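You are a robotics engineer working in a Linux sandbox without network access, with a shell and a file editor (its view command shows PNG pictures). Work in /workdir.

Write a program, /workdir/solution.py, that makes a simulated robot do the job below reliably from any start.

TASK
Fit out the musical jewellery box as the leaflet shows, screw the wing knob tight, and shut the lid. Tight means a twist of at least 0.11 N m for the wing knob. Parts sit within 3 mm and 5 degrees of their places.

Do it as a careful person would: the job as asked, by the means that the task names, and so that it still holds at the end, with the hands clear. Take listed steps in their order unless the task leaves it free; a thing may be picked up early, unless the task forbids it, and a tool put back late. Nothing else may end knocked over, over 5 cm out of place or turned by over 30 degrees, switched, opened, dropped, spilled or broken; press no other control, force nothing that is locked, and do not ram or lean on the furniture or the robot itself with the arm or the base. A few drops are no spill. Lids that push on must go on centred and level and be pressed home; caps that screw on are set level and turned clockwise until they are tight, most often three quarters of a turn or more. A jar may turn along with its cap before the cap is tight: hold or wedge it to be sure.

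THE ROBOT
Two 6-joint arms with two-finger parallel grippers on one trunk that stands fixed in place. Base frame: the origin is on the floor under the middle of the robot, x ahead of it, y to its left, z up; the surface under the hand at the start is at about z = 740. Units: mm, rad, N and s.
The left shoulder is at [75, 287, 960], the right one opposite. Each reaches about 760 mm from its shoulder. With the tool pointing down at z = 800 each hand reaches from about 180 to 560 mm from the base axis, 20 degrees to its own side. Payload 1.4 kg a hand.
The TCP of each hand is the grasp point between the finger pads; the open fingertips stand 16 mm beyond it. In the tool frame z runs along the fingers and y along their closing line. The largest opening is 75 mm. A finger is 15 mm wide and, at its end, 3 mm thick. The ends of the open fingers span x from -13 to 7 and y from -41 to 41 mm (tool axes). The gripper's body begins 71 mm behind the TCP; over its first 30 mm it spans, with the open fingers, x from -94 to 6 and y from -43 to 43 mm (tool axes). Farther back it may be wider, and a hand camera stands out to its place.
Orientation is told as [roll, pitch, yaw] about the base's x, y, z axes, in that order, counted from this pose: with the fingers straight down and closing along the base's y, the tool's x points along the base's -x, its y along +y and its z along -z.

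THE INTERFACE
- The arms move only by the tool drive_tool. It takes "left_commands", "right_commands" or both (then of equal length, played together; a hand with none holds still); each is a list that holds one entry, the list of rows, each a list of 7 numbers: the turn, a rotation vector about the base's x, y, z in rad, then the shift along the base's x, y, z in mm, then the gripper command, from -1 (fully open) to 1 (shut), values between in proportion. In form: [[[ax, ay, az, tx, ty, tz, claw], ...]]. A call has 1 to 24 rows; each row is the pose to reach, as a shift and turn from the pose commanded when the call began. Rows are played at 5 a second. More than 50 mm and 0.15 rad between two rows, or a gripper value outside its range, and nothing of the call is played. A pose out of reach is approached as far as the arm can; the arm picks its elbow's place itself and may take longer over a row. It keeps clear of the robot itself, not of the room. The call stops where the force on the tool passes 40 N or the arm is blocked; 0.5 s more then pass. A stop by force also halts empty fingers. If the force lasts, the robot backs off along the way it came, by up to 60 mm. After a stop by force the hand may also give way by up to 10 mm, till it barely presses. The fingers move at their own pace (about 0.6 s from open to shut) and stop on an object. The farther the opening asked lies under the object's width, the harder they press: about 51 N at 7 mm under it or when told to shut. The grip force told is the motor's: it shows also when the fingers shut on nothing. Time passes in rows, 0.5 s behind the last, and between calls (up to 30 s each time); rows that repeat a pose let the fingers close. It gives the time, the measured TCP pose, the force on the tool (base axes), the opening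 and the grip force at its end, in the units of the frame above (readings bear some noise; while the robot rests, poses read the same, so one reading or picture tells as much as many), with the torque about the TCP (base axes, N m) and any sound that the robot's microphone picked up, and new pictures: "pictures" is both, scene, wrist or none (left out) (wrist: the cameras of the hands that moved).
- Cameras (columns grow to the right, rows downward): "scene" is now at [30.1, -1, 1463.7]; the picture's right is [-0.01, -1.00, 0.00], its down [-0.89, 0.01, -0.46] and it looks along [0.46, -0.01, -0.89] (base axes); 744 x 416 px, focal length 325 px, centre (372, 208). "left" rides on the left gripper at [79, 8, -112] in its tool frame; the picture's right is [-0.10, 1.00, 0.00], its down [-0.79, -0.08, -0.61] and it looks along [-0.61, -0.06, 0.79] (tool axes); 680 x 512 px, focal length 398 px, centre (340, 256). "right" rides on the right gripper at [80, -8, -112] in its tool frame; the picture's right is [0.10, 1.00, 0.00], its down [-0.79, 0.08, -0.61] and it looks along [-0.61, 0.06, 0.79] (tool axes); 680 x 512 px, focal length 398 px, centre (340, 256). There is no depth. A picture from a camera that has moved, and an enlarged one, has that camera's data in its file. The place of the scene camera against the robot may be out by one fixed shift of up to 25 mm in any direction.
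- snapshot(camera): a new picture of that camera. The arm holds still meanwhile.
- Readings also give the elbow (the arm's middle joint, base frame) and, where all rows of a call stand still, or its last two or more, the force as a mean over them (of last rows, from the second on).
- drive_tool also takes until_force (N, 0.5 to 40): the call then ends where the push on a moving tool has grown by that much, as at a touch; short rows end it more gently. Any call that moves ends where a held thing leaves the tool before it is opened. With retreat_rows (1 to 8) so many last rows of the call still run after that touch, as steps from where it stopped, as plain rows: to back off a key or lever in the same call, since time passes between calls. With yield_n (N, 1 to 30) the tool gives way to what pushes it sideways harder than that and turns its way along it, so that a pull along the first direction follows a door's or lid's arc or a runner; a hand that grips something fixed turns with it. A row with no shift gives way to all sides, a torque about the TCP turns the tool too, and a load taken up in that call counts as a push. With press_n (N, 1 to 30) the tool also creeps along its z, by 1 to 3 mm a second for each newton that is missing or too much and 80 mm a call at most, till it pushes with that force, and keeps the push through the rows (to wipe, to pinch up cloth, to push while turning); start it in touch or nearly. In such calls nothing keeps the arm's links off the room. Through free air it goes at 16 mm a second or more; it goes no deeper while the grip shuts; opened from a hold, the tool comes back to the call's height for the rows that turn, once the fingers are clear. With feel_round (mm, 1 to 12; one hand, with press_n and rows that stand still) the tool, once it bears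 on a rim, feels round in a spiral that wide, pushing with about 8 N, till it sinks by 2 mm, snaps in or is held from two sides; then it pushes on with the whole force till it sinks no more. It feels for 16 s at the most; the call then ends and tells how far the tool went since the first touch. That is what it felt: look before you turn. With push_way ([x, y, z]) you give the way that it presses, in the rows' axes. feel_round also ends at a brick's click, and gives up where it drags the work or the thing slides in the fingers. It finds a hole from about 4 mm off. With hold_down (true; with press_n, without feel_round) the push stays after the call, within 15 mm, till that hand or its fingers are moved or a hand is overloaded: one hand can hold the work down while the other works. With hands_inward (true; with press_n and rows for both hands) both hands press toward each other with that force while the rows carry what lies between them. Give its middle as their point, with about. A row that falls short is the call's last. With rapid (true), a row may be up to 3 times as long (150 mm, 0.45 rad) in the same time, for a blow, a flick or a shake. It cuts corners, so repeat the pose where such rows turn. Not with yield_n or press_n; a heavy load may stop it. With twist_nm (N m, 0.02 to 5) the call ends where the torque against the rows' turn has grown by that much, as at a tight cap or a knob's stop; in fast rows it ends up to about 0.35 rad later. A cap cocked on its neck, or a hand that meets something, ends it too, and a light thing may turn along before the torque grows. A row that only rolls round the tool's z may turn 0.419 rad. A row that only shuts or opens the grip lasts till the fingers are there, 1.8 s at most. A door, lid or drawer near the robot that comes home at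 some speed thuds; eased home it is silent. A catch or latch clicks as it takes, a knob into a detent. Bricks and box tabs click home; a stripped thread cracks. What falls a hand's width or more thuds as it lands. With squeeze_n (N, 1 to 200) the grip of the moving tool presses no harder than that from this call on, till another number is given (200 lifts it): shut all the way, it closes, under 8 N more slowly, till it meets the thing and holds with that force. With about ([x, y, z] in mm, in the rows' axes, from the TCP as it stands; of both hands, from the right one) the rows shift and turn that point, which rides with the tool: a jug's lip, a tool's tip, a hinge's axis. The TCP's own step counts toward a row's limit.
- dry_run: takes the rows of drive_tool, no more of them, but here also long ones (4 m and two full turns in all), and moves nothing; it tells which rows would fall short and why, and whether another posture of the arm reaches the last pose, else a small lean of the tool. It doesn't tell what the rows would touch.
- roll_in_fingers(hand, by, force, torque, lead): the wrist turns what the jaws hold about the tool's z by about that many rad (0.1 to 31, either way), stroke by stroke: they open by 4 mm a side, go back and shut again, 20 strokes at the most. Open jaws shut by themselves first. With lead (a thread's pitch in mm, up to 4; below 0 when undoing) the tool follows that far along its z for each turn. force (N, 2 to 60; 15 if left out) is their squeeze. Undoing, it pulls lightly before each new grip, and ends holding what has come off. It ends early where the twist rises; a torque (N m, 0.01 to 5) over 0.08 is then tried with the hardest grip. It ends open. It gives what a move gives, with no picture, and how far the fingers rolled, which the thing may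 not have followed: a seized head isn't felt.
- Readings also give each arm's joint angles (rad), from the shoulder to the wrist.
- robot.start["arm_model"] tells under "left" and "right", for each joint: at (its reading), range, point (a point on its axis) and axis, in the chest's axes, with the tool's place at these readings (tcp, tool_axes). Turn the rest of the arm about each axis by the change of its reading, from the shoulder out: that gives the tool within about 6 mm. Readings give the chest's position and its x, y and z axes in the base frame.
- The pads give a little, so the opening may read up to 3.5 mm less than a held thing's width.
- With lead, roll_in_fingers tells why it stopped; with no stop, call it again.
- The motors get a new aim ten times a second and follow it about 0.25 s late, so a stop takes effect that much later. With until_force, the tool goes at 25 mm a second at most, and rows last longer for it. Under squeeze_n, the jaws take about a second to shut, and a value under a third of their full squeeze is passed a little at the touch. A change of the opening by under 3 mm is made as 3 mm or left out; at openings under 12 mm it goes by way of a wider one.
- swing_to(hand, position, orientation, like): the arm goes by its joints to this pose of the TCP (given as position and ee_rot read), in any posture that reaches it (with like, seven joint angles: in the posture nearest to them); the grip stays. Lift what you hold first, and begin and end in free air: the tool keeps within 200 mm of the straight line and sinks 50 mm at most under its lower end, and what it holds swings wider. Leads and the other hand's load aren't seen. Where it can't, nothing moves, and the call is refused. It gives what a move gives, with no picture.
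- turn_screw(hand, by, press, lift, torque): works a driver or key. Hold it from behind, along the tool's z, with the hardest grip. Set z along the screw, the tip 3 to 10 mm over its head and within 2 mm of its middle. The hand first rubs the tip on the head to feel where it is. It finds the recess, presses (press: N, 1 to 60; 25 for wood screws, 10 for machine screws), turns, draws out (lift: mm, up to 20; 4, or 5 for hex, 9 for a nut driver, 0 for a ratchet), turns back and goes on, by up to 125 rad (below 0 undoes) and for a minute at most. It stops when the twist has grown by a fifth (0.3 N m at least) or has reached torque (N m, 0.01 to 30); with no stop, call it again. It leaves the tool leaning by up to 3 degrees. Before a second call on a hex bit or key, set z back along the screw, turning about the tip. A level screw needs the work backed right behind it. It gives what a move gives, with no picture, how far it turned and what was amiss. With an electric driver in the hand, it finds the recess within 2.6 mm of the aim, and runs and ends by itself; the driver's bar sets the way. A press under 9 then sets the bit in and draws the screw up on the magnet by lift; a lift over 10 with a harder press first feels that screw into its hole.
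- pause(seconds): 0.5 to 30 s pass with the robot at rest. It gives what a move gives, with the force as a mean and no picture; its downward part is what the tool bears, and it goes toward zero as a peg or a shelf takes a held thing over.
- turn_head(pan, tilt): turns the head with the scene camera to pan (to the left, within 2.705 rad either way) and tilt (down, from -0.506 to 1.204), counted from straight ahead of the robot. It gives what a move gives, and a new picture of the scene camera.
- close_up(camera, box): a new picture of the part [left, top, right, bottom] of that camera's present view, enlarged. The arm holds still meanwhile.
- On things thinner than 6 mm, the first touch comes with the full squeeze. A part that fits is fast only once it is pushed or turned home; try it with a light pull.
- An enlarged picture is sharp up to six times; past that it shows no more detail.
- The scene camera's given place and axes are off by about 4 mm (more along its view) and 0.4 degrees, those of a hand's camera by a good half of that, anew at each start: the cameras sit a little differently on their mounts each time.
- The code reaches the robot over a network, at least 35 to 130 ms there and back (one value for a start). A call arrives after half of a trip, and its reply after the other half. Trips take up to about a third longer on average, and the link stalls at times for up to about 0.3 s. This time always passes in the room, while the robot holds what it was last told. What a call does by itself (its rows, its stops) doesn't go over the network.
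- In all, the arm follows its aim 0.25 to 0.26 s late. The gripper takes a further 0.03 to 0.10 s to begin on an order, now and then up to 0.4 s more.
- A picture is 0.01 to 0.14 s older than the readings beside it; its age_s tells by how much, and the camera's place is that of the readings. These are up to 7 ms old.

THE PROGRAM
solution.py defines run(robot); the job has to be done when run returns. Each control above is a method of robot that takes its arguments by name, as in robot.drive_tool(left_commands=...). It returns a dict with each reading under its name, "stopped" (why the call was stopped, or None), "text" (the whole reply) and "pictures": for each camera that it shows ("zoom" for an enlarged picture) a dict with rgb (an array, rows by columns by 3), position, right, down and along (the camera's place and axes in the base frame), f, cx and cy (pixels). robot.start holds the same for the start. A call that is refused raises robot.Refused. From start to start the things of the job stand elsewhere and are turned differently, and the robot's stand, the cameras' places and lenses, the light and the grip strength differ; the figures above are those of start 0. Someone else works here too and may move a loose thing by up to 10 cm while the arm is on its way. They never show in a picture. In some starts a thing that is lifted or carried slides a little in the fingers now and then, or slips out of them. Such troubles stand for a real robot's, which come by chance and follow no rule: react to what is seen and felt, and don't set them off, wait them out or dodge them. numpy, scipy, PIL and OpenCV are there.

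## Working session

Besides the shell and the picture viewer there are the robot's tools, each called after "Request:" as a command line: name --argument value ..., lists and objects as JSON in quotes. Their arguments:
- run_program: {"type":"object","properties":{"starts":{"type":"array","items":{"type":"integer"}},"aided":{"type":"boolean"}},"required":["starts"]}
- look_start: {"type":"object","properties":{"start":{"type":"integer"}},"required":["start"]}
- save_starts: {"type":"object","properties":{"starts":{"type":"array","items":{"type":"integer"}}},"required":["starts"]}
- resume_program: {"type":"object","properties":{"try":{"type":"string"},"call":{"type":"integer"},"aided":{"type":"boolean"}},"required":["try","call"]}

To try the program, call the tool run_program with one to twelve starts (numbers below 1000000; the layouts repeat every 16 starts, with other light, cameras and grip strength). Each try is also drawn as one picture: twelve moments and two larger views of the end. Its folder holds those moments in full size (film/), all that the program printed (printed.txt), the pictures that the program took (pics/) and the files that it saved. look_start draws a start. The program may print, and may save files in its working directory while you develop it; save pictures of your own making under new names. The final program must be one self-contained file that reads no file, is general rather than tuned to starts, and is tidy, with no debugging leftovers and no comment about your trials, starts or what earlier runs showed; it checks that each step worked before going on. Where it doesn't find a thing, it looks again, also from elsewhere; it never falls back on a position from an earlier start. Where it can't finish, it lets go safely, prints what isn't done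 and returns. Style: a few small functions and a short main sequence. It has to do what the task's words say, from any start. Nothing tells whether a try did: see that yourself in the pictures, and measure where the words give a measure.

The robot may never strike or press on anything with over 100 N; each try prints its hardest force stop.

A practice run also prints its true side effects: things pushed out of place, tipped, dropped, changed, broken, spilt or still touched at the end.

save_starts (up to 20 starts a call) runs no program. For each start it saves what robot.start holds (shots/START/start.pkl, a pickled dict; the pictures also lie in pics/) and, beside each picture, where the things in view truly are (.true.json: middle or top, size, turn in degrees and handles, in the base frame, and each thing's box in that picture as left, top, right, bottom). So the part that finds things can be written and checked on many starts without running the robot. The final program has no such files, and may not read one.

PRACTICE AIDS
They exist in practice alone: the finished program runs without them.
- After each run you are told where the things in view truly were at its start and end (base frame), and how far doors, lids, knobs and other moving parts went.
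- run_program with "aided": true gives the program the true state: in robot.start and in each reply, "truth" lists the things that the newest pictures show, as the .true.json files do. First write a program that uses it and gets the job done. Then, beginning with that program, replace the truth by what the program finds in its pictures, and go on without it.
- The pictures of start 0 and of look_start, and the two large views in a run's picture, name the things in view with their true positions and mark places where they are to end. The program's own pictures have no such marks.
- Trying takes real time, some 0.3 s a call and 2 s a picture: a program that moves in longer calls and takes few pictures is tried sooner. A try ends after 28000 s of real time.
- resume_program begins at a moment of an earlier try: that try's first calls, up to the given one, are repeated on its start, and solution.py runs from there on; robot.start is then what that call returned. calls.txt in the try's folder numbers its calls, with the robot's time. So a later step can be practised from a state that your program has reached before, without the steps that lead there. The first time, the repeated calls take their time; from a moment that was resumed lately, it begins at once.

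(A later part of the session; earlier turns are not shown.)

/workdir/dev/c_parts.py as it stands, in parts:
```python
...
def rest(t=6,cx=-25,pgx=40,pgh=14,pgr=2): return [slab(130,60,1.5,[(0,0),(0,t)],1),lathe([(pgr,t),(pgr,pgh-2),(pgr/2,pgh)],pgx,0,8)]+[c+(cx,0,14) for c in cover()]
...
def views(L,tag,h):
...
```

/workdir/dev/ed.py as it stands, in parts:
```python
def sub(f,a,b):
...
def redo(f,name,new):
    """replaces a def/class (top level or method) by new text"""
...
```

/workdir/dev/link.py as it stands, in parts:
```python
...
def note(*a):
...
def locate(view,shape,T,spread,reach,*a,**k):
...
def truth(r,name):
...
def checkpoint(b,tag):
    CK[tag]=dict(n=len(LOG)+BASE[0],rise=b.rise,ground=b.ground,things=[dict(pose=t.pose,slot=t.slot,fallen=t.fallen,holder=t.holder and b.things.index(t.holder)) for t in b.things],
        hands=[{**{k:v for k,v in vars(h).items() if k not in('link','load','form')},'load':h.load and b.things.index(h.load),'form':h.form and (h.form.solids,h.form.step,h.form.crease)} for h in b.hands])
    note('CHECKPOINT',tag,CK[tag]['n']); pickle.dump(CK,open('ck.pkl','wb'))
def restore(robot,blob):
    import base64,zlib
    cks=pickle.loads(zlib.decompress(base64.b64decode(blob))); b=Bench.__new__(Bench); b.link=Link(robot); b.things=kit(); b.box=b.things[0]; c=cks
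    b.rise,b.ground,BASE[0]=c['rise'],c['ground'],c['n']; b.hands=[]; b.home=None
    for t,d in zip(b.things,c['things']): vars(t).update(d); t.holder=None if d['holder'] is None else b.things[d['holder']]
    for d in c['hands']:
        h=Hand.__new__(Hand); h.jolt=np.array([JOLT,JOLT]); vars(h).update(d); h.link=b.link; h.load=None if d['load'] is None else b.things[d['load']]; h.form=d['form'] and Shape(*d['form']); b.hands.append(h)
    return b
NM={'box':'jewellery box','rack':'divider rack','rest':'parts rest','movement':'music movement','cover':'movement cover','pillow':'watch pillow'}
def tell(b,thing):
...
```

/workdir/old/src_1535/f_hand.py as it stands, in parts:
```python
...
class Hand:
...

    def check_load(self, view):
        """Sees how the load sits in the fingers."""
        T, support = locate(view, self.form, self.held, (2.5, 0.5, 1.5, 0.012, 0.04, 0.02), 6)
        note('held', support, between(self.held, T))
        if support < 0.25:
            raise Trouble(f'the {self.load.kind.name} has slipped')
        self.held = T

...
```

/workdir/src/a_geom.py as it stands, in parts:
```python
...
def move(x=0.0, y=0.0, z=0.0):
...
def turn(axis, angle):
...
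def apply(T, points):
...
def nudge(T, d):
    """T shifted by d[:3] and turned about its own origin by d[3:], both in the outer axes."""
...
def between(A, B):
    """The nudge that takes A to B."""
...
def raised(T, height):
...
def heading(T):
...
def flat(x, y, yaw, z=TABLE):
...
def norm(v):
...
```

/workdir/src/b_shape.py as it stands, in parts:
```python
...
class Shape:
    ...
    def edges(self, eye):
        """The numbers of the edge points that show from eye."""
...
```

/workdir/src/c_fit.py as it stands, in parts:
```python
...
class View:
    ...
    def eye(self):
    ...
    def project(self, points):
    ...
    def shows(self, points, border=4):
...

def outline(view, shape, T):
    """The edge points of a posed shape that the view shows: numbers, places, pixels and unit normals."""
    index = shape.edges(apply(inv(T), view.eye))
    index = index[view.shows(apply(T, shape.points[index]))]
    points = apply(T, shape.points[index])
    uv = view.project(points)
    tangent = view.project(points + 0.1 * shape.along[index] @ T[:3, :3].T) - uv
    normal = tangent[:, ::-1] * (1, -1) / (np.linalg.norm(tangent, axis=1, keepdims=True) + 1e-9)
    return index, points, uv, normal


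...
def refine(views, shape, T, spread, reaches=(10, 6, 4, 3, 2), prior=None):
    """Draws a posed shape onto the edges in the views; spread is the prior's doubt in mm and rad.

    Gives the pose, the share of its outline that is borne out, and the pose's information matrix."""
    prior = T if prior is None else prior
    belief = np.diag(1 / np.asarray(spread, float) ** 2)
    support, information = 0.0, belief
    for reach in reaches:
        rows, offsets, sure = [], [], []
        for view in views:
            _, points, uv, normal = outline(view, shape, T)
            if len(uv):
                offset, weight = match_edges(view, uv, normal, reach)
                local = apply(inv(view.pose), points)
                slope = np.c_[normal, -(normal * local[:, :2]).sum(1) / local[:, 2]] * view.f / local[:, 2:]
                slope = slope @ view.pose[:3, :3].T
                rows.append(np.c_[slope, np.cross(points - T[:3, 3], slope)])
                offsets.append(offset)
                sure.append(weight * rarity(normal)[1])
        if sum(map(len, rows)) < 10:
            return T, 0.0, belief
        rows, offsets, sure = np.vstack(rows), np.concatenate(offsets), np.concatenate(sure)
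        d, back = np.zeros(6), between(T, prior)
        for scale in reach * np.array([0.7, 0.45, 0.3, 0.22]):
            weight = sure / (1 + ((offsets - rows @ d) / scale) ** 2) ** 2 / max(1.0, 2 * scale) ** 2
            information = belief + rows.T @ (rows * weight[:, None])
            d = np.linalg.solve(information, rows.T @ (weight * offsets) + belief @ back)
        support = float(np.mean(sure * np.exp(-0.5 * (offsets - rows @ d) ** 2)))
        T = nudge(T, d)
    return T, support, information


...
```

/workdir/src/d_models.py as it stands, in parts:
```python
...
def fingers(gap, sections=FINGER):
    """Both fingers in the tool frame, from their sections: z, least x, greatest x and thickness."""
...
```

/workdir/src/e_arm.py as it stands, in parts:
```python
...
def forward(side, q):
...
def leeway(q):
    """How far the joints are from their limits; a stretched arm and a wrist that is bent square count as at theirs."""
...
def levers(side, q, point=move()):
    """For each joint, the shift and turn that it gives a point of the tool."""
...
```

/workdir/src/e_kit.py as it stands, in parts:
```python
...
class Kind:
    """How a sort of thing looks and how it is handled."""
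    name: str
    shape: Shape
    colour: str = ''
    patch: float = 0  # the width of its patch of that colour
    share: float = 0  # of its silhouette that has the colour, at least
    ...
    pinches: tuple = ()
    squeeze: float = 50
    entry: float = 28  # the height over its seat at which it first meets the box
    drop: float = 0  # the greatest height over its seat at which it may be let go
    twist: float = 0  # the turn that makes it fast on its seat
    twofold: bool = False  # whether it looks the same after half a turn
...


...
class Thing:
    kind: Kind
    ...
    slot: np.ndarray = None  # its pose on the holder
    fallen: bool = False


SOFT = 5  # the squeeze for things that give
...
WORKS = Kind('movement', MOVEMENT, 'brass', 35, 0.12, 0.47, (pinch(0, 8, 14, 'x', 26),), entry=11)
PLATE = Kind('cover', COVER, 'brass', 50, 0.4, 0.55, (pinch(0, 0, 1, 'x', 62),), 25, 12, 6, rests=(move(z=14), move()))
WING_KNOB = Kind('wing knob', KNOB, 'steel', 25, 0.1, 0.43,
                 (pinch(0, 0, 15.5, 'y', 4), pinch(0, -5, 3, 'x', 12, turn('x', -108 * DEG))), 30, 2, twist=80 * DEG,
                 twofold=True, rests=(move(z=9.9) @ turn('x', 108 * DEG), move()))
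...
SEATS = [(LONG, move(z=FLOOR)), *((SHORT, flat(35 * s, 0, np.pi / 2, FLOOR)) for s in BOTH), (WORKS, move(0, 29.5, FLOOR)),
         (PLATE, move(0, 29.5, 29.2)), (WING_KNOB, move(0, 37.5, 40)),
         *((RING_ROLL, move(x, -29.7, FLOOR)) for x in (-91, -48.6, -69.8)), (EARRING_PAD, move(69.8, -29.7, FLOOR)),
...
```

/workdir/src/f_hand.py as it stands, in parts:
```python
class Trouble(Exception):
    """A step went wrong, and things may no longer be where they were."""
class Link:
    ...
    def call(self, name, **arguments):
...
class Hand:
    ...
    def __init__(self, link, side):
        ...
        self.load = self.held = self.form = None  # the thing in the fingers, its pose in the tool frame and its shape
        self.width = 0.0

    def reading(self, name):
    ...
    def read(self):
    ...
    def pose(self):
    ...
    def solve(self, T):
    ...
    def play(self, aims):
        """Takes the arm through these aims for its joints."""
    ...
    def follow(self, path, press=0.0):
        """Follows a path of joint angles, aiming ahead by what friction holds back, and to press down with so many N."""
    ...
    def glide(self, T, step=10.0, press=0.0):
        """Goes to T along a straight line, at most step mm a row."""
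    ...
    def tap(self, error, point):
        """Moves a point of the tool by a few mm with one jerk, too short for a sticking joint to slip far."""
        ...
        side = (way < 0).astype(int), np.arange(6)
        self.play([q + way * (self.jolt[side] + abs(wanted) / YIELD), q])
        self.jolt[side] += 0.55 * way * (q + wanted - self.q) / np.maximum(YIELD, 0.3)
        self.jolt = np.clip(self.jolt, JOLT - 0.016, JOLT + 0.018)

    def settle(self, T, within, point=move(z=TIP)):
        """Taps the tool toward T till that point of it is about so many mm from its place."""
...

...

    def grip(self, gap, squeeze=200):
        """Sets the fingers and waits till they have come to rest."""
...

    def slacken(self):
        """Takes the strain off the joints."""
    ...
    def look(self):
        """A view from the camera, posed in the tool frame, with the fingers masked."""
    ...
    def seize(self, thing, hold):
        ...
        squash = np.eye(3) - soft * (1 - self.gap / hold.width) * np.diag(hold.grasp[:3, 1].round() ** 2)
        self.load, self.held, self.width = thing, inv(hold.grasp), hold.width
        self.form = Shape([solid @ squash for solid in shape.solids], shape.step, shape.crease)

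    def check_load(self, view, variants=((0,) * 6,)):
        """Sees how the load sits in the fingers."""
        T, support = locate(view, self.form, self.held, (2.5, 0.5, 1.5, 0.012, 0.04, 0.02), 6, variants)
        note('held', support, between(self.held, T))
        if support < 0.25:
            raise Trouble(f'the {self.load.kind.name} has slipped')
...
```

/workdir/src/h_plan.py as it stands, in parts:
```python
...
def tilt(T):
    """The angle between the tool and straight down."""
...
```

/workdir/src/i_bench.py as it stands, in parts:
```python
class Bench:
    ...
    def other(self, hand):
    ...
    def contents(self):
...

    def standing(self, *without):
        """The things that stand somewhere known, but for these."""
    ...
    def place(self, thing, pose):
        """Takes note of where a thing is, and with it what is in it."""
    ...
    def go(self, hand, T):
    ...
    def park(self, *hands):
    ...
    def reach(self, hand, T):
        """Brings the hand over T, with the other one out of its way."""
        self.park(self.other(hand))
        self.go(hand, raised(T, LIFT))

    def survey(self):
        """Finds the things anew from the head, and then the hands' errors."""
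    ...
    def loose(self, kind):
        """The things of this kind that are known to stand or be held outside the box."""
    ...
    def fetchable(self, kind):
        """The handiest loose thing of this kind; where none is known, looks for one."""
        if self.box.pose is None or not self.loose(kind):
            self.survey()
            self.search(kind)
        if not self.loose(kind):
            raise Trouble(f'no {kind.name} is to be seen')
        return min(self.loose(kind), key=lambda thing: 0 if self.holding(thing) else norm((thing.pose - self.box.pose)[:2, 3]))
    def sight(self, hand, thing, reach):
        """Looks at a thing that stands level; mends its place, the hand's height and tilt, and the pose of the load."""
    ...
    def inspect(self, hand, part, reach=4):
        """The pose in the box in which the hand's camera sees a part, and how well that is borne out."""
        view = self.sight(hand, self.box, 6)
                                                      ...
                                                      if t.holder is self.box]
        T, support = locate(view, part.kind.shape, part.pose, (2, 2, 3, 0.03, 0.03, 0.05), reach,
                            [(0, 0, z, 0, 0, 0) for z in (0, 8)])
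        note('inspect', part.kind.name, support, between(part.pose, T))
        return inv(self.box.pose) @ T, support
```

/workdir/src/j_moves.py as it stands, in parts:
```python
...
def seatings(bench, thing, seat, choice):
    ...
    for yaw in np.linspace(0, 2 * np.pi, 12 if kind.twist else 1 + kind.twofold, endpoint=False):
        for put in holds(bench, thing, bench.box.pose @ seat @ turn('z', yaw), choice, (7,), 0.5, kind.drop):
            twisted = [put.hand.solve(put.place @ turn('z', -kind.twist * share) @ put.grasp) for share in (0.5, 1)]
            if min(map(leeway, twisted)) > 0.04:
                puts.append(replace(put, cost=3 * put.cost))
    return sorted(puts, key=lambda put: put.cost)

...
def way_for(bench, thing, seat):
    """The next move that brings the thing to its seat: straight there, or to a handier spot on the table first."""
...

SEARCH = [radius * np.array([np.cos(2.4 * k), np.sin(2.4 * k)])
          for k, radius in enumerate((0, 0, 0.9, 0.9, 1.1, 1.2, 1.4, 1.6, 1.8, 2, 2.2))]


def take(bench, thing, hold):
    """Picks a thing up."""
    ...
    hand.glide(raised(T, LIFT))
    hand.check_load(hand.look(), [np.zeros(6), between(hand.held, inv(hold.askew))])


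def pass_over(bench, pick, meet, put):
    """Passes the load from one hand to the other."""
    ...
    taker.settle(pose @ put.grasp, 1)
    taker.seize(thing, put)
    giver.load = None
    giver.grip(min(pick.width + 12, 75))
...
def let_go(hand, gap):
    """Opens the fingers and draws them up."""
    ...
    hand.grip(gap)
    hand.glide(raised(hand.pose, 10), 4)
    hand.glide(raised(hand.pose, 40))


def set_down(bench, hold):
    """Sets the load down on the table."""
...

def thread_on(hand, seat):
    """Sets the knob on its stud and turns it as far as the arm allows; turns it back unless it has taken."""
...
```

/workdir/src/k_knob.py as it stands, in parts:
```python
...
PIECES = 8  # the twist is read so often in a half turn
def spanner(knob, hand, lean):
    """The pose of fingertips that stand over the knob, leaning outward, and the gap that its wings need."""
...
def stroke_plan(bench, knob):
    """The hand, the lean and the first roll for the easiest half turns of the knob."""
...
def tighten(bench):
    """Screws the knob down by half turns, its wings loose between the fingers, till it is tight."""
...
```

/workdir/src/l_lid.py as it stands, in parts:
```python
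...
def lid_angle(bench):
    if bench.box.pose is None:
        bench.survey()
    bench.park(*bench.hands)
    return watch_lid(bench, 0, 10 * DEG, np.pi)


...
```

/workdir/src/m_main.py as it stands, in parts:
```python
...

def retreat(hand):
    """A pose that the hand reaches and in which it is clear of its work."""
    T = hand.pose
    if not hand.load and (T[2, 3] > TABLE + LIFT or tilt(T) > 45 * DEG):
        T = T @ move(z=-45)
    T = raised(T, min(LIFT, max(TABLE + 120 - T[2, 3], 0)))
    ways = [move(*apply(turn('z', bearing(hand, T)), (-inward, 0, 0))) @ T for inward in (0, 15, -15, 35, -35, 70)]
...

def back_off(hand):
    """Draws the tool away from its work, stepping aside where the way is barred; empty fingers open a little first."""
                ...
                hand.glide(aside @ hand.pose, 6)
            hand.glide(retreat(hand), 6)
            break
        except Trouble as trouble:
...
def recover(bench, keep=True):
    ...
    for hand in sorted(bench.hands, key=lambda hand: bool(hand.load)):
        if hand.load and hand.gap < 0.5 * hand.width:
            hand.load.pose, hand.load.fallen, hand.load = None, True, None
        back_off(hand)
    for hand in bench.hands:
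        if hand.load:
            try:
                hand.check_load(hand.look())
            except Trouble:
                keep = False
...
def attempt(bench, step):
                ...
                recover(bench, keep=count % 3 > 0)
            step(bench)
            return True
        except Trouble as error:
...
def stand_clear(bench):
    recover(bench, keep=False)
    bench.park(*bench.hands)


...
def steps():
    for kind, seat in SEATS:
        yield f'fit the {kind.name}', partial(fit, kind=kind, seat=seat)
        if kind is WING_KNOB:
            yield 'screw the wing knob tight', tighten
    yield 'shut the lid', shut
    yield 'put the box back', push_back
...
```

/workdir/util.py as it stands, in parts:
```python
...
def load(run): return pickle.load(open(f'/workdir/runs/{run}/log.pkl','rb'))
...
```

```bash
cd /workdir; cp -r src old/src_291945; cat > /tmp/e.py <<'E'
exec(open('/workdir/dev/ed.py').read())
# --- fitting with an unknown swelling of the outline
redo('c_fit.py','outline','''def outline(view, shape, T):
    """The edge points of a posed shape that the view shows: numbers, places, pixels and outward unit normals."""
    index = shape.edges(apply(inv(T), view.eye))
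    index = index[view.shows(apply(T, shape.points[index]))]
    points = apply(T, shape.points[index])
    uv = view.project(points)
    tangent, outward = (view.project(points + 0.1 * way[index] @ T[:3, :3].T) - uv for way in (shape.along, shape.n1 + shape.n2))
    normal = tangent[:, ::-1] * (1, -1) / (np.linalg.norm(tangent, axis=1, keepdims=True) + 1e-9)
    return index, points, uv, np.copysign(1, (normal * outward).sum(1, keepdims=True)) * normal
''')
sub('c_fit.py','''    """Draws a posed shape onto the edges in the views; spread is the prior's doubt in mm and rad.

    Gives the pose, the share of its outline that is borne out, and the pose's information matrix."""
    prior = T if prior is None else prior
    belief = np.diag(1 / np.asarray(spread, float) ** 2)
''','''    """Draws a posed shape onto the edges in the views.

    spread is the prior's doubt in mm and rad and, where a seventh is given, the pixels by which blur may swell the outline.
    Gives the pose, the share of its outline that is borne out, and the pose's information matrix."""
    prior = T if prior is None else prior
    belief = np.diag(1 / np.r_[spread, 1e-4][:7] ** 2)
''')
sub('c_fit.py',"np.cross(points - T[:3, 3], slope)])","np.cross(points - T[:3, 3], slope), np.ones(len(uv))])")
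sub('c_fit.py',"return T, 0.0, belief\n","return T, 0.0, belief[:6, :6]\n")
sub('c_fit.py',"d, back = np.zeros(6), between(T, prior)","d, back = np.zeros(7), np.r_[between(T, prior), 0]")
sub('c_fit.py',"T = nudge(T, d)\n    return T, support, information","T = nudge(T, d[:6])\n    return T, support, information[:6, :6]")
# --- the hand
sub('f_hand.py',"        self.width = 0.0\n","        self.grasped, self.width = None, 0.0  # that pose as it was meant, and the width that is pinched\n")
sub('f_hand.py','''        self.play([q + way * (self.jolt[side] + abs(wanted) / YIELD), q])
''','''        jerk = way * (self.jolt[side] + abs(wanted) / YIELD)
        while norm(between(self.aim, forward(self.side, q + jerk))[:3]) > 47.5 and jerk[1:3].any():
            jerk[1 + (abs(jerk[2]) > 0)] = 0
        self.play([q + jerk, q])
''')
sub('f_hand.py',"self.jolt[side] += 0.55 * way *","self.jolt[side] += 0.55 * abs(np.sign(jerk)) * way *")
sub('f_hand.py',"JOLT - 0.016, JOLT + 0.018)","JOLT - 0.016, JOLT + 0.014)")
src=open('/workdir/src/f_hand.py').read()
a=src.index("    def settle("); b=src.index("    def grip(")
src=src[:a]+'''    def settle(self, T, within, point=move(z=TIP), over=(0, 0)):
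        """Taps a point of the tool to within so many mm of its place at T, or of the shoulder's arc at these heights over it."""
        for count in range(12):
            error, arc = between(self.pose @ point, T @ point), levers(self.side, self.q, point)[1]
            error += arc / arc[2] * np.clip(-error[2], *over)
            if norm(error * (1, 1, 0.4, 15, 15, 60)) < within * (1 + 0.04 * count):
                break
            self.tap(error, point)

    def dip(self, depth, point):
        """Lowers the tool by the shoulder alone; the other joints stick, so that it keeps to a known arc."""
        q = self.q
        swing = np.eye(6)[1] * (np.sign(depth) * SLACK[1] - depth / levers(self.side, q, point)[1, 2])
        self.play([q + share * swing for share in (0.4, 0.55, 0.7, 0.85, 1, 1)])

    def peck(self, place, over=5):
        """Lowers the load lightly through a place from over it; gives the height over there at which it comes to rest."""
        def height():
            return (self.pose @ self.held - place)[2, 3]

        if height() < over - 1:
            self.dip(height() - over - 3, self.held)
        self.settle(place @ inv(self.held), 0.45, self.held, (over - 1, over + 6))
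        before = between(place, self.pose @ self.held)
        self.dip(height() + 11, self.held)
        note('peck', before, between(place, self.pose @ self.held), self.reading('contact_force')[2])
        return height()

    def rise(self, height, back=0):
        """Draws the tool back and up, and in or out as far as the arm needs for that."""
        T = raised(self.pose @ move(z=-back), height)
        ways = [move(*apply(turn('z', SIDE[self.side] * self.q[0]), (-inward, 0, 0))) @ T for inward in (0, 15, -15, 35, -35, 70)]
        self.glide(max(ways, key=lambda M: min(leeway(self.solve(M)), 0)), 8)

'''+src[b:]
open('/workdir/src/f_hand.py','w').write(src)
sub('f_hand.py',"self.load, self.held, self.width = thing, inv(hold.grasp), hold.width","self.load, self.held, self.grasped, self.width = thing, inv(hold.askew), inv(hold.grasp), hold.width")
sub('f_hand.py','''    def check_load(self, view, variants=((0,) * 6,)):
        """Sees how the load sits in the fingers."""
        T, support = locate(view, self.form, self.held, (2.5, 0.5, 1.5, 0.012, 0.04, 0.02), 6, variants)
        note('held', support, between(self.held, T))
''','''    def check_load(self, view):
        """Sees how the load sits in the fingers."""
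        T, support = locate(view, self.form, self.grasped, (2, 0.5, 1.5, 0.012, 0.04, 0.02, 0.6), 6,
                            [np.zeros(6), between(self.grasped, self.held)])
        note('held', support, between(self.grasped, T))
''')
sub('j_moves.py',"    hand.check_load(hand.look(), [np.zeros(6), between(hand.held, inv(hold.askew))])\n","    hand.check_load(hand.look())\n")
sub('j_moves.py',"    taker.seize(thing, put)\n","    taker.seize(thing, replace(put, askew=put.grasp))\n")
sub('j_moves.py',"    hand.glide(raised(hand.pose, 10), 4)\n    hand.glide(raised(hand.pose, 40))\n","    hand.glide(raised(hand.pose, 10), 4)\n    hand.rise(40)\n")
sub('j_moves.py','''SEARCH = [radius * np.array([np.cos(2.4 * k), np.sin(2.4 * k)])
          for k, radius in enumerate((0, 0, 0.9, 0.9, 1.1, 1.2, 1.4, 1.6, 1.8, 2, 2.2))]
''','''ROUNDS = [[(0, 0), (a, b), (-a, -b), (-b, a), (b, -a)] for a, b in ((1.1, 0), (1.1, 1.1), (2.3, 0), (2, 2))]  # mm aside
''')
src=open('/workdir/src/j_moves.py').read()
a=src.index("def thread_on(")
src=src[:a]+'''def beside(hand, place, x, y):
    """The place, shifted along and across the view of the hand's camera."""
    across = hand.pose[:2, 1] / norm(hand.pose[:2, 1])
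    return move(x * across[1] + y * across[0], y * across[1] - x * across[0]) @ place


def enter(bench, hand, seat, asides):
    """Pecks with the load at its opening, each time a little aside; true once it has gone in."""
    rim = raised(bench.box.pose @ seat, hand.load.kind.entry)
    return any(hand.peck(beside(hand, rim, *aside), 7) < -3.5 for aside in asides)


def thread_on(bench, hand, seat, asides):
    """Finds the stud with the knob and turns that as far as the arm allows; true if it has stayed on."""
    rim = raised(bench.box.pose @ seat, WING_KNOB.entry)
    error, ray = hand.peck(beside(hand, rim, 0, 4), 7), hand.held[:3, 3] - hand.mount[:3, 3]
    if abs(error) > 5.5:
        return False
    hand.held = hand.grasped = move(*ray * error / -(hand.pose[2, :3] @ ray)) @ hand.held
    if not any(hand.peck(beside(hand, rim, *aside)) < -1.1 for aside in asides):
        return False
    spy(bench, hand, 'in')
    axis = flat(*(hand.pose @ hand.held)[:2, 3], heading(rim), rim[2, 3] - 2.5)
    path = list(takewhile(lambda q: leeway(q) > 0.04, (hand.solve(axis @ turn('z', -angle) @ inv(hand.held))
                                                       for angle in np.radians(range(0, 181, 5)))))
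    hand.follow(path, 2.5)
    bench.sight(hand, bench.box, 6)
    off = between(bench.box.pose @ seat, hand.pose @ hand.held)
    note('thread', 5 * len(path) - 5, off, hand.reading('contact_force'))
    spy(bench, hand, 'turned')
    if norm(off[:2]) < 3 and off[2] < 2:
        return True
    hand.follow(path[::-1])
    return False


def push_down(bench, hand, seat, rise):
    """Takes the load, which is in its opening, down to that height over its seat, and pushes lightly if it sticks."""
    for press in (0, 3):
        hand.glide(raised(bench.box.pose @ seat @ inv(hand.held), rise - 1), 3, press)
        note('down', press, between(bench.box.pose @ seat, hand.pose @ hand.held))
        if (hand.pose @ hand.held - bench.box.pose @ seat)[2, 3] < rise + 2.5:
            break
    hand.slacken()
    bench.sight(hand, bench.box, 4)
    off = between(bench.box.pose @ seat, hand.pose @ hand.held)
    note('release', off)
    if hand.load.kind.stands and (off[2] > rise + 7 or norm(off[3:]) > 8 * DEG):
        raise Trouble(f'the {hand.load.kind.name} has caught on its way in')
    if rise and norm(off[:2]) > 0.8:
        hand.settle(raised(bench.box.pose @ seat @ inv(hand.held), off[2]), 0.8, hand.held)


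def bring_in(bench, hold):
    """Lowers the load into the box and lets it go there."""
    hand, thing, kind = hold.hand, hold.hand.load, hold.hand.load.kind
    seat, high = inv(bench.box.pose) @ hold.place, max(kind.entry + 24, 46)

    def tool(height):
        return raised(bench.box.pose @ seat @ inv(hand.held), height)

    bench.reach(hand, tool(0))
    hand.glide(tool(high))
    bench.sight(hand, bench.box, 15)
    hand.glide(tool(high - 8), 5)
    for asides in ROUNDS:
        hand.glide(tool(kind.entry + 11), 5)
        bench.sight(hand, bench.box, 4)
        if (thread_on if kind.twist else enter)(bench, hand, seat, asides):
            break
    else:
        raise Trouble(f'the {kind.name} does not go in')
    if kind.twist:
        seat = flat(*seat[:2, 3], heading(inv(bench.box.pose) @ hand.pose @ hand.held), seat[2, 3])
    thing.slot, thing.lookout = seat, (hand, raised(seat @ inv(hand.held), 50))
    thing.holder = None if kind.stands else bench.box
    if not kind.twist:
        push_down(bench, hand, seat, hold.rise)
    thing.holder, thing.pose = bench.box, bench.box.pose @ seat
    let_go(hand, hold.gap)


def press_home(bench, thing, found):
    """Presses a part that sits askew down at its highest spot, and strokes it toward its seat."""
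    hand, lookout = thing.lookout
    corners = thing.kind.shape.corners
    spots = [(*corners[:, :2].max(0) * 0.6 * signs, corners[:, 2].max()) for signs in product(BOTH, BOTH)]
    spot = max(spots, key=lambda spot: apply(found, spot)[2])
    top, home = apply(found, spot), apply(thing.pose, spot)
    T = bench.box.pose @ lookout
    T = move(*top - apply(T, (0, 0, TIP))) @ raised(T, 6 * np.sin(tilt(T)))
    stroke = np.r_[(thing.pose - found)[:2, 3] * 1.5, home[2] - top[2]]
    hand.grip(0, SOFT)
    hand.glide(raised(T, 12))
    hand.glide(raised(T, -3), 3)
    hand.glide(raised(hand.pose, -1), 3, 4)
    hand.glide(move(*stroke) @ T, 1.5, 4)
    note('pressed', top - home, apply(hand.pose, (0, 0, TIP)) - home)
    hand.slacken()
    hand.glide(raised(hand.pose, 15), 4)
    hand.rise(25)
    hand.grip(60)


def secure(bench, thing):
    """Sees whether a part sits well in the box and presses it home if not; false if it has to be fetched anew."""
    (hand, lookout), corners = thing.lookout, thing.kind.shape.corners
    for count in range(4):
        if norm(between(hand.pose, bench.box.pose @ lookout)[:3]) > 25:
            bench.park(bench.other(hand))
            bench.go(hand, bench.box.pose @ lookout)
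        found, support = bench.inspect(hand, thing)
        proud = (apply(found, corners) - apply(thing.pose, corners))[:, 2].max()
        note('proud', proud)
        tell(bench, thing)
        if support > 0.35 and proud < thing.kind.proud * (1 + 0.25 * count):
            return True
        if support < 0.35 or count == 3 or thing.kind is WORKS:
            break
        press_home(bench, thing, found)
    thing.holder, thing.pose, thing.fallen = None, found if support > 0.35 else None, True
    return False


def fit(bench, kind, seat):
    """Brings a thing of this kind to its seat in the box."""
    for _ in range(14):
        thing = bench.seated(kind, seat) or bench.fetchable(kind)
        if thing.holder is bench.box:
            if secure(bench, thing):
                return thing
            continue
        pick, meet, put = way_for(bench, thing, seat)
        if not pick.hand.load:
            take(bench, thing, pick)
        elif meet is not None:
            pass_over(bench, pick, meet, put)
        elif put.place[2, 3] < TABLE + 2:
            set_down(bench, put)
        else:
            bring_in(bench, put)
    raise Trouble(f'the {kind.name} does not get to its seat')
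'''
open('/workdir/src/j_moves.py','w').write(src)
sub('j_moves.py',"choice, (7,), 0.5, kind.drop)","choice, (16, 7), 0.5, kind.drop)")
sub('j_moves.py','''            if min(map(leeway, twisted)) > 0.04:
                puts.append(replace(put, cost=3 * put.cost))
''','''            sight = apply(put.place @ put.grasp, put.hand.mount[:3, 3]) - put.place[:3, 3]
            if min(map(leeway, twisted)) > 0.04:
                puts.append(replace(put, cost=3 * put.cost + bool(kind.twist) * (norm(sight[:2]) / sight[2]) ** 2))
''')
# --- kit
sub('e_kit.py',"    entry: float = 28  # the height over its seat at which it first meets the box\n","    entry: float = 25.5  # the height over its seat at which it has to be in line\n")
sub('e_kit.py',"    twist: float = 0 ","    proud: float = 4.5  # how far a corner may seem to stand up when it sits well\n    twist: float = 0 ")
sub('e_kit.py',"25, 12, 6, rests","25, 12, 6, 2.2, rests")
sub('e_kit.py',"30, 2, twist=80 * DEG","30, 2.1, twist=80 * DEG")
sub('e_kit.py',"move(0, 37.5, 40)","move(0, 37.5, 39.1)")
sub('e_kit.py',"    fallen: bool = False\n","    lookout: tuple = None  # a hand, and its pose on the box, for a look at the thing in there\n    fallen: bool = False\n")
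# --- bench
sub('i_bench.py','''    def standing(self''','''    def seated(self, kind, seat):
        return next((t for t in self.contents() if t.kind is kind and norm((t.slot - seat)[:2, 3]) < 5), None)

    def standing(self''')
sub('i_bench.py',"        if self.box.pose is None or not self.loose(kind):\n            self.survey()","        if not self.loose(kind):\n            self.survey()")
sub('i_bench.py','''        self.park(self.other(hand))
        self.go(hand, raised(T, LIFT))
''','''        self.park(self.other(hand))
        self.go(hand, raised(T, LIFT))
        hand.jolt = (hand.jolt + JOLT) / 2
''')
sub('i_bench.py','''        """The pose in the box in which the hand's camera sees a part, and how well that is borne out."""''','''        """The pose in which the hand's camera sees a part in the box, and how well that is borne out."""''')
sub('i_bench.py','''        T, support = locate(view, part.kind.shape, part.pose, (2, 2, 3, 0.03, 0.03, 0.05), reach,
                            [(0, 0, z, 0, 0, 0) for z in (0, 8)])
''','''        variants = [(0, 0, 0, 0, 0, yaw) for yaw in (0, -0.25, 0.25, -0.5, 0.5)] if part.kind.twist else [
            (0, 0, z, 0, 0, 0) for z in (0, 8, 16)]
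        T, support = locate(view, part.kind.shape, part.pose, (1.5, 1.5, 3, 0.03, 0.03, 0.05 + part.kind.twist / 5, 0.6), reach, variants)
''')
sub('i_bench.py',"        return inv(self.box.pose) @ T, support","        return T, support")
# --- knob
redo('k_knob.py','tighten','''def tighten(bench, knob):
    """Screws the knob down by half turns, its wings loose between the fingers, till it is tight."""
    hand, lean, first = stroke_plan(bench, knob)
    note('strokes', hand.side, lean / DEG, first / DEG)

    def tool(roll):
        return spanner(knob.pose, hand, lean)[0] @ turn('z', first + roll)

    wings = inv(tool(0)) @ knob.pose
    roll, usual = np.arctan2(wings[1, 0], wings[0, 0]) % np.pi, [[] for _ in range(PIECES + 1)]
    hand.grip(50)
    bench.reach(hand, tool(roll))
    hand.glide(raised(tool(roll), 35))
    bench.sight(hand, bench.box, 15)
    knob.lookout = hand, inv(bench.box.pose) @ raised(tool(np.pi / 2), 35)
    for _ in range(22):
        hand.glide(tool(roll), 4)
        hand.grip(spanner(knob.pose, hand, lean)[1])
        tight = stroke(hand, tool(0), roll, usual)
        hand.slacken()
        hand.grip(50)
        knob.slot = flat(*knob.slot[:2, 3], heading(inv(bench.box.pose) @ hand.pose) + 0.35, max(knob.slot[2, 3] - 0.4, 34))
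        knob.pose, roll = bench.box.pose @ knob.slot, 0
        if tight:
            hand.glide(raised(hand.pose, 30))
            return
        hand.follow([hand.solve(tool(back)) for back in np.linspace(np.pi, 0, 23)[1:]])
        if bench.inspect(hand, knob)[1] < 0.1:
            raise Trouble('the wing knob is not on its stud')
    raise Trouble('the wing knob does not get tight')


def screw_on(bench, kind, seat):
    knob = fit(bench, kind, seat)
    tighten(bench, knob)
    if not secure(bench, knob):
        raise Trouble('the wing knob has come off')
''')
# --- main
src=open('/workdir/src/m_main.py').read()
a=src.index("def retreat("); b=src.index("def back_off(")
src=src[:a]+src[b:]
open('/workdir/src/m_main.py','w').write(src)
sub('m_main.py',"            hand.glide(retreat(hand), 6)\n","""            T = hand.pose
            back = 45 * (not hand.load and (T[2, 3] > TABLE + LIFT or tilt(T) > 45 * DEG))
            hand.rise(np.clip(TABLE + 120 - (T @ move(z=-back))[2, 3], 0, LIFT), back)
""")
sub('m_main.py','''        if hand.load and hand.gap < 0.5 * hand.width:
''','''        if hand.load and hand.load.holder is bench.box:
            hand.load.pose, hand.load = bench.box.pose, None
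        if hand.load and hand.gap < 0.5 * hand.width:
''')
sub('m_main.py',"hand.load.pose, hand.load = bench.box.pose, None","hand.load = None\n            bench.place(bench.box, bench.box.pose)")
sub('m_main.py','''    for hand in bench.hands:
        if hand.load:
            try:''','''    if bench.box.pose is None:
        bench.survey()
    for hand in bench.hands:
        if hand.load:
            try:''')
sub('m_main.py','''            step(bench)
''','''            if bench.box.pose is None:
                bench.survey()
            step(bench)
''')
sub('m_main.py','''        yield f'fit the {kind.name}', partial(fit, kind=kind, seat=seat)
        if kind is WING_KNOB:
            yield 'screw the wing knob tight', tighten
''','''        verb, step = ('screw on', screw_on) if kind.twist else ('fit', fit)
        yield f'{verb} the {kind.name}', partial(step, kind=kind, seat=seat)
''')
sub('l_lid.py','''    if bench.box.pose is None:
        bench.survey()
    bench.park(*bench.hands)
    return watch''','''    bench.park(*bench.hands)
    return watch''')
E
python3 /tmp/e.py; cat >> dev/link.py <<'E'
def spy(b,hand,tag):
    if 'truth' not in b.link.robot.start: return
    r=b.link.call('snapshot',camera=hand.side); bx=truth(r,'jewellery box')
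    if bx:
        B=inv(flat(*bx[0]['centre'][:2],bx[0]['yaw']*DEG))
        note('SPY',tag,[(n[-5:],apply(B,t['centre']).round(1)[:2].tolist(),t.get('tilt'),t.get('foot_top_z')) for n in('wing knob','music movement','movement cover') for t in truth(r,n)])
E
python3 - <<'E'
s=open('/workdir/dev/link.py').read()
s=s.replace("fallen=t.fallen,holder","fallen=t.fallen,lookout=t.lookout and (t.lookout[0].side,t.lookout[1]),holder")
s=s.replace("b.hands.append(h)\n    return b","b.hands.append(h)\n    for t in b.things: t.lookout=t.lookout and (b.hands[t.lookout[0]=='right'],t.lookout[1])\n    return b")
open('/workdir/dev/link.py','w').write(s)
E
cat > dev/_six.py <<'E'
_run=run
def run(robot): _run(robot,0,6)
E
cat dev/rf.py | head -30; ./build.sh dev/_six.py; python3 -m pyflakes solution.py 2>&1 | head
```

```text
exec(open('/workdir/dev/env.py').read())
np.set_printoptions(suppress=True,precision=1,linewidth=200)
def dd(d): return np.r_[d[:3],d[3:]/DEG].round(1)
def fits(run): return pickle.load(open(f'/workdir/runs/{run}/fits.pkl','rb'))
def view_of(f):
    rgb=cv2.imdecode(f['rgb'],1); v=View(dict(rgb=rgb,f=f['f'],cx=f['centre'][0]+.5,cy=f['centre'][1]+.5,position=(0,0,0),right=(1,0,0),down=(0,1,0),along=(0,0,1)))
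    v.pose=f['pose']; v.mask=np.unpackbits(f['mask'])[:v.mask.size].reshape(v.mask.shape)>0; v.blockers=[(Shape(s,50),M,m) for s,M,m in f['blockers']]
    return v
def isa(solids,shape): return len(solids)==len(shape.solids) and np.allclose(solids[0].shape,shape.solids[0].shape) and np.allclose(solids[0],shape.solids[0])
python3.13: No module named pyflakes
```

```bash
cd /workdir && wc -l src/*.py && cat build.sh && cat dev/link.py && cat dev/_six.py && cat dev/_lid.py && python3 -c "exec(open('solution.py').read())" && echo OK
```

```text
   72 src/a_geom.py
   97 src/b_shape.py
  188 src/c_fit.py
   77 src/d_models.py
   62 src/e_arm.py
   78 src/e_kit.py
  211 src/f_hand.py
  164 src/g_find.py
   61 src/h_plan.py
  169 src/i_bench.py
  333 src/j_moves.py
   80 src/k_knob.py
  268 src/l_lid.py
  104 src/m_main.py
 1964 total
#!/bin/bash
cd /workdir; cat src/*.py dev/link.py "$@" > solution.py; python3 -c "import ast;ast.parse(open('/workdir/solution.py').read())"


import pickle, time, sys
np.set_printoptions(suppress=True,linewidth=200,precision=2)
LOG=[]; TAG=[None]; NOTES=open('notes.txt','w'); STATE=[None]; TRUTH={}
def dd(d): return np.r_[d[:3],d[3:]/DEG].round(1)
def note(*a):
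    f=lambda x: ' '.join('%.1f'%v for v in dd(x)).join('[]') if isinstance(x,np.ndarray) and x.shape==(6,) else '%.2f'%x if isinstance(x,float) else str(x)
    print('%d %.0fs'%(len(LOG),STATE[0]['time'] if STATE[0] else 0),*map(f,a),file=NOTES,flush=True)
_call=Link.call
def _logged(s,name,**kw):
    try: r=_call(s,name,**kw)
    except Trouble as t: note('REFUSED',t); raise
    STATE[0]=s.state
    if r.get('sound'): note('SOUND',r['sound'])
    if r.get('stopped'): note('STOPPED',r['stopped'])
    LOG.append(dict(name=name,kw=kw,r={k:v for k,v in r.items() if k!='pictures'})); return r
Link.call=_logged
FITS=[]
_locate=locate
def locate(view,shape,T,spread,reach,*a,**k):
    out=_locate(view,shape,T,spread,reach,*a,**k)
    img=view.rgb.copy(); img[~view.mask]=img[~view.mask]//2+60
    _,_,uv,nm=outline(view,shape,out[0])
    if len(uv):
        off,w=match_edges(view,uv,nm,2)
        for p,o,ww in zip(uv,off,w): cv2.circle(img,tuple(np.round(p*16).astype(int).tolist()),14,(0,255,0) if ww>0.2 and abs(o)<1 else (255,0,255),-1,cv2.LINE_AA,4)
    cv2.imwrite('fit%03d_%d.jpg'%(len(LOG),len(FITS)),img[...,::-1])
    FITS.append(dict(n=len(LOG),rgb=cv2.imencode('.png',view.rgb)[1],f=view.f,centre=view.centre,pose=view.pose,mask=np.packbits(view.mask),solids=shape.solids,T=T,spread=spread,reach=reach,out=out,blockers=[(b.solids,M,m) for b,M,m in view.blockers]))
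    return out
def save(): pickle.dump(LOG,open('log.pkl','wb')); pickle.dump(FITS,open('fits.pkl','wb'))
def truth(r,name):
    t=r.get('truth',[]); t=t['things'] if isinstance(t,dict) else t
    return [x for x in t if x['name']==name]

CK={}; BASE=[0]
def checkpoint(b,tag):
    CK[tag]=dict(n=len(LOG)+BASE[0],rise=b.rise,ground=b.ground,things=[dict(pose=t.pose,slot=t.slot,fallen=t.fallen,lookout=t.lookout and (t.lookout[0].side,t.lookout[1]),holder=t.holder and b.things.index(t.holder)) for t in b.things],
        hands=[{**{k:v for k,v in vars(h).items() if k not in('link','load','form')},'load':h.load and b.things.index(h.load),'form':h.form and (h.form.solids,h.form.step,h.form.crease)} for h in b.hands])
    note('CHECKPOINT',tag,CK[tag]['n']); pickle.dump(CK,open('ck.pkl','wb'))
def restore(robot,blob):
    import base64,zlib
    cks=pickle.loads(zlib.decompress(base64.b64decode(blob))); b=Bench.__new__(Bench); b.link=Link(robot); b.things=kit(); b.box=b.things[0]; c=cks
    b.rise,b.ground,BASE[0]=c['rise'],c['ground'],c['n']; b.hands=[]; b.home=None
    for t,d in zip(b.things,c['things']): vars(t).update(d); t.holder=None if d['holder'] is None else b.things[d['holder']]
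    for d in c['hands']:
        h=Hand.__new__(Hand); h.jolt=np.array([JOLT,JOLT]); vars(h).update(d); h.link=b.link; h.load=None if d['load'] is None else b.things[d['load']]; h.form=d['form'] and Shape(*d['form']); b.hands.append(h)
    for t in b.things: t.lookout=t.lookout and (b.hands[t.lookout[0]=='right'],t.lookout[1])
    return b
NM={'box':'jewellery box','rack':'divider rack','rest':'parts rest','movement':'music movement','cover':'movement cover','pillow':'watch pillow'}
def tell(b,thing):
    if 'truth' not in b.link.robot.start: return
    hand=min(b.hands,key=lambda h:abs(h.pose[1,3]))
    r=b.link.call('snapshot',camera=hand.side); bx=truth(r,'jewellery box')
    if thing is None:
        note('TRUTH lid',[t.get('now') for t in truth(r,'jewellery box glass lid')],[(t['centre'],t['yaw']) for t in bx]); return
    for t in truth(r,NM.get(thing.kind.name,thing.kind.name)):
        if bx:
            B=flat(*bx[0]['centre'][:2],bx[0]['yaw']*DEG); p=apply(inv(B),t['centre'])
            if norm(p[:2]-thing.slot[:2,3])<15: note('TRUTH',t['name'],p.round(1),round((t['yaw']-bx[0]['yaw']+45)%90-45),{k:v for k,v in t.items() if k not in('name','size','box','centre','yaw')})
def run(robot,first=0,last=99):
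    b=restore(robot,BLOB) if 'BLOB' in globals() else Bench(robot); todo=list(enumerate(steps()))[FIRST if 'BLOB' in globals() else first:last]
    try:
        while todo:
            checkpoint(b,str(todo[0][0])); note('STEP',todo[0][1][0])
            if not attempt(b,todo[0][1][1]): break
            todo.pop(0); save()
        attempt(b,stand_clear); print('left:',[t[1][0] for t in todo])
    finally: save()
def spy(b,hand,tag):
    if 'truth' not in b.link.robot.start: return
    r=b.link.call('snapshot',camera=hand.side); bx=truth(r,'jewellery box')
    if bx:
        B=inv(flat(*bx[0]['centre'][:2],bx[0]['yaw']*DEG))
        note('SPY',tag,[(n[-5:],apply(B,t['centre']).round(1)[:2].tolist(),t.get('tilt'),t.get('foot_top_z')) for n in('wing knob','music movement','movement cover') for t in truth(r,n)])
_run=run
def run(robot): _run(robot,0,6)
_run=run
def run(robot): _run(robot,13)
OK
```

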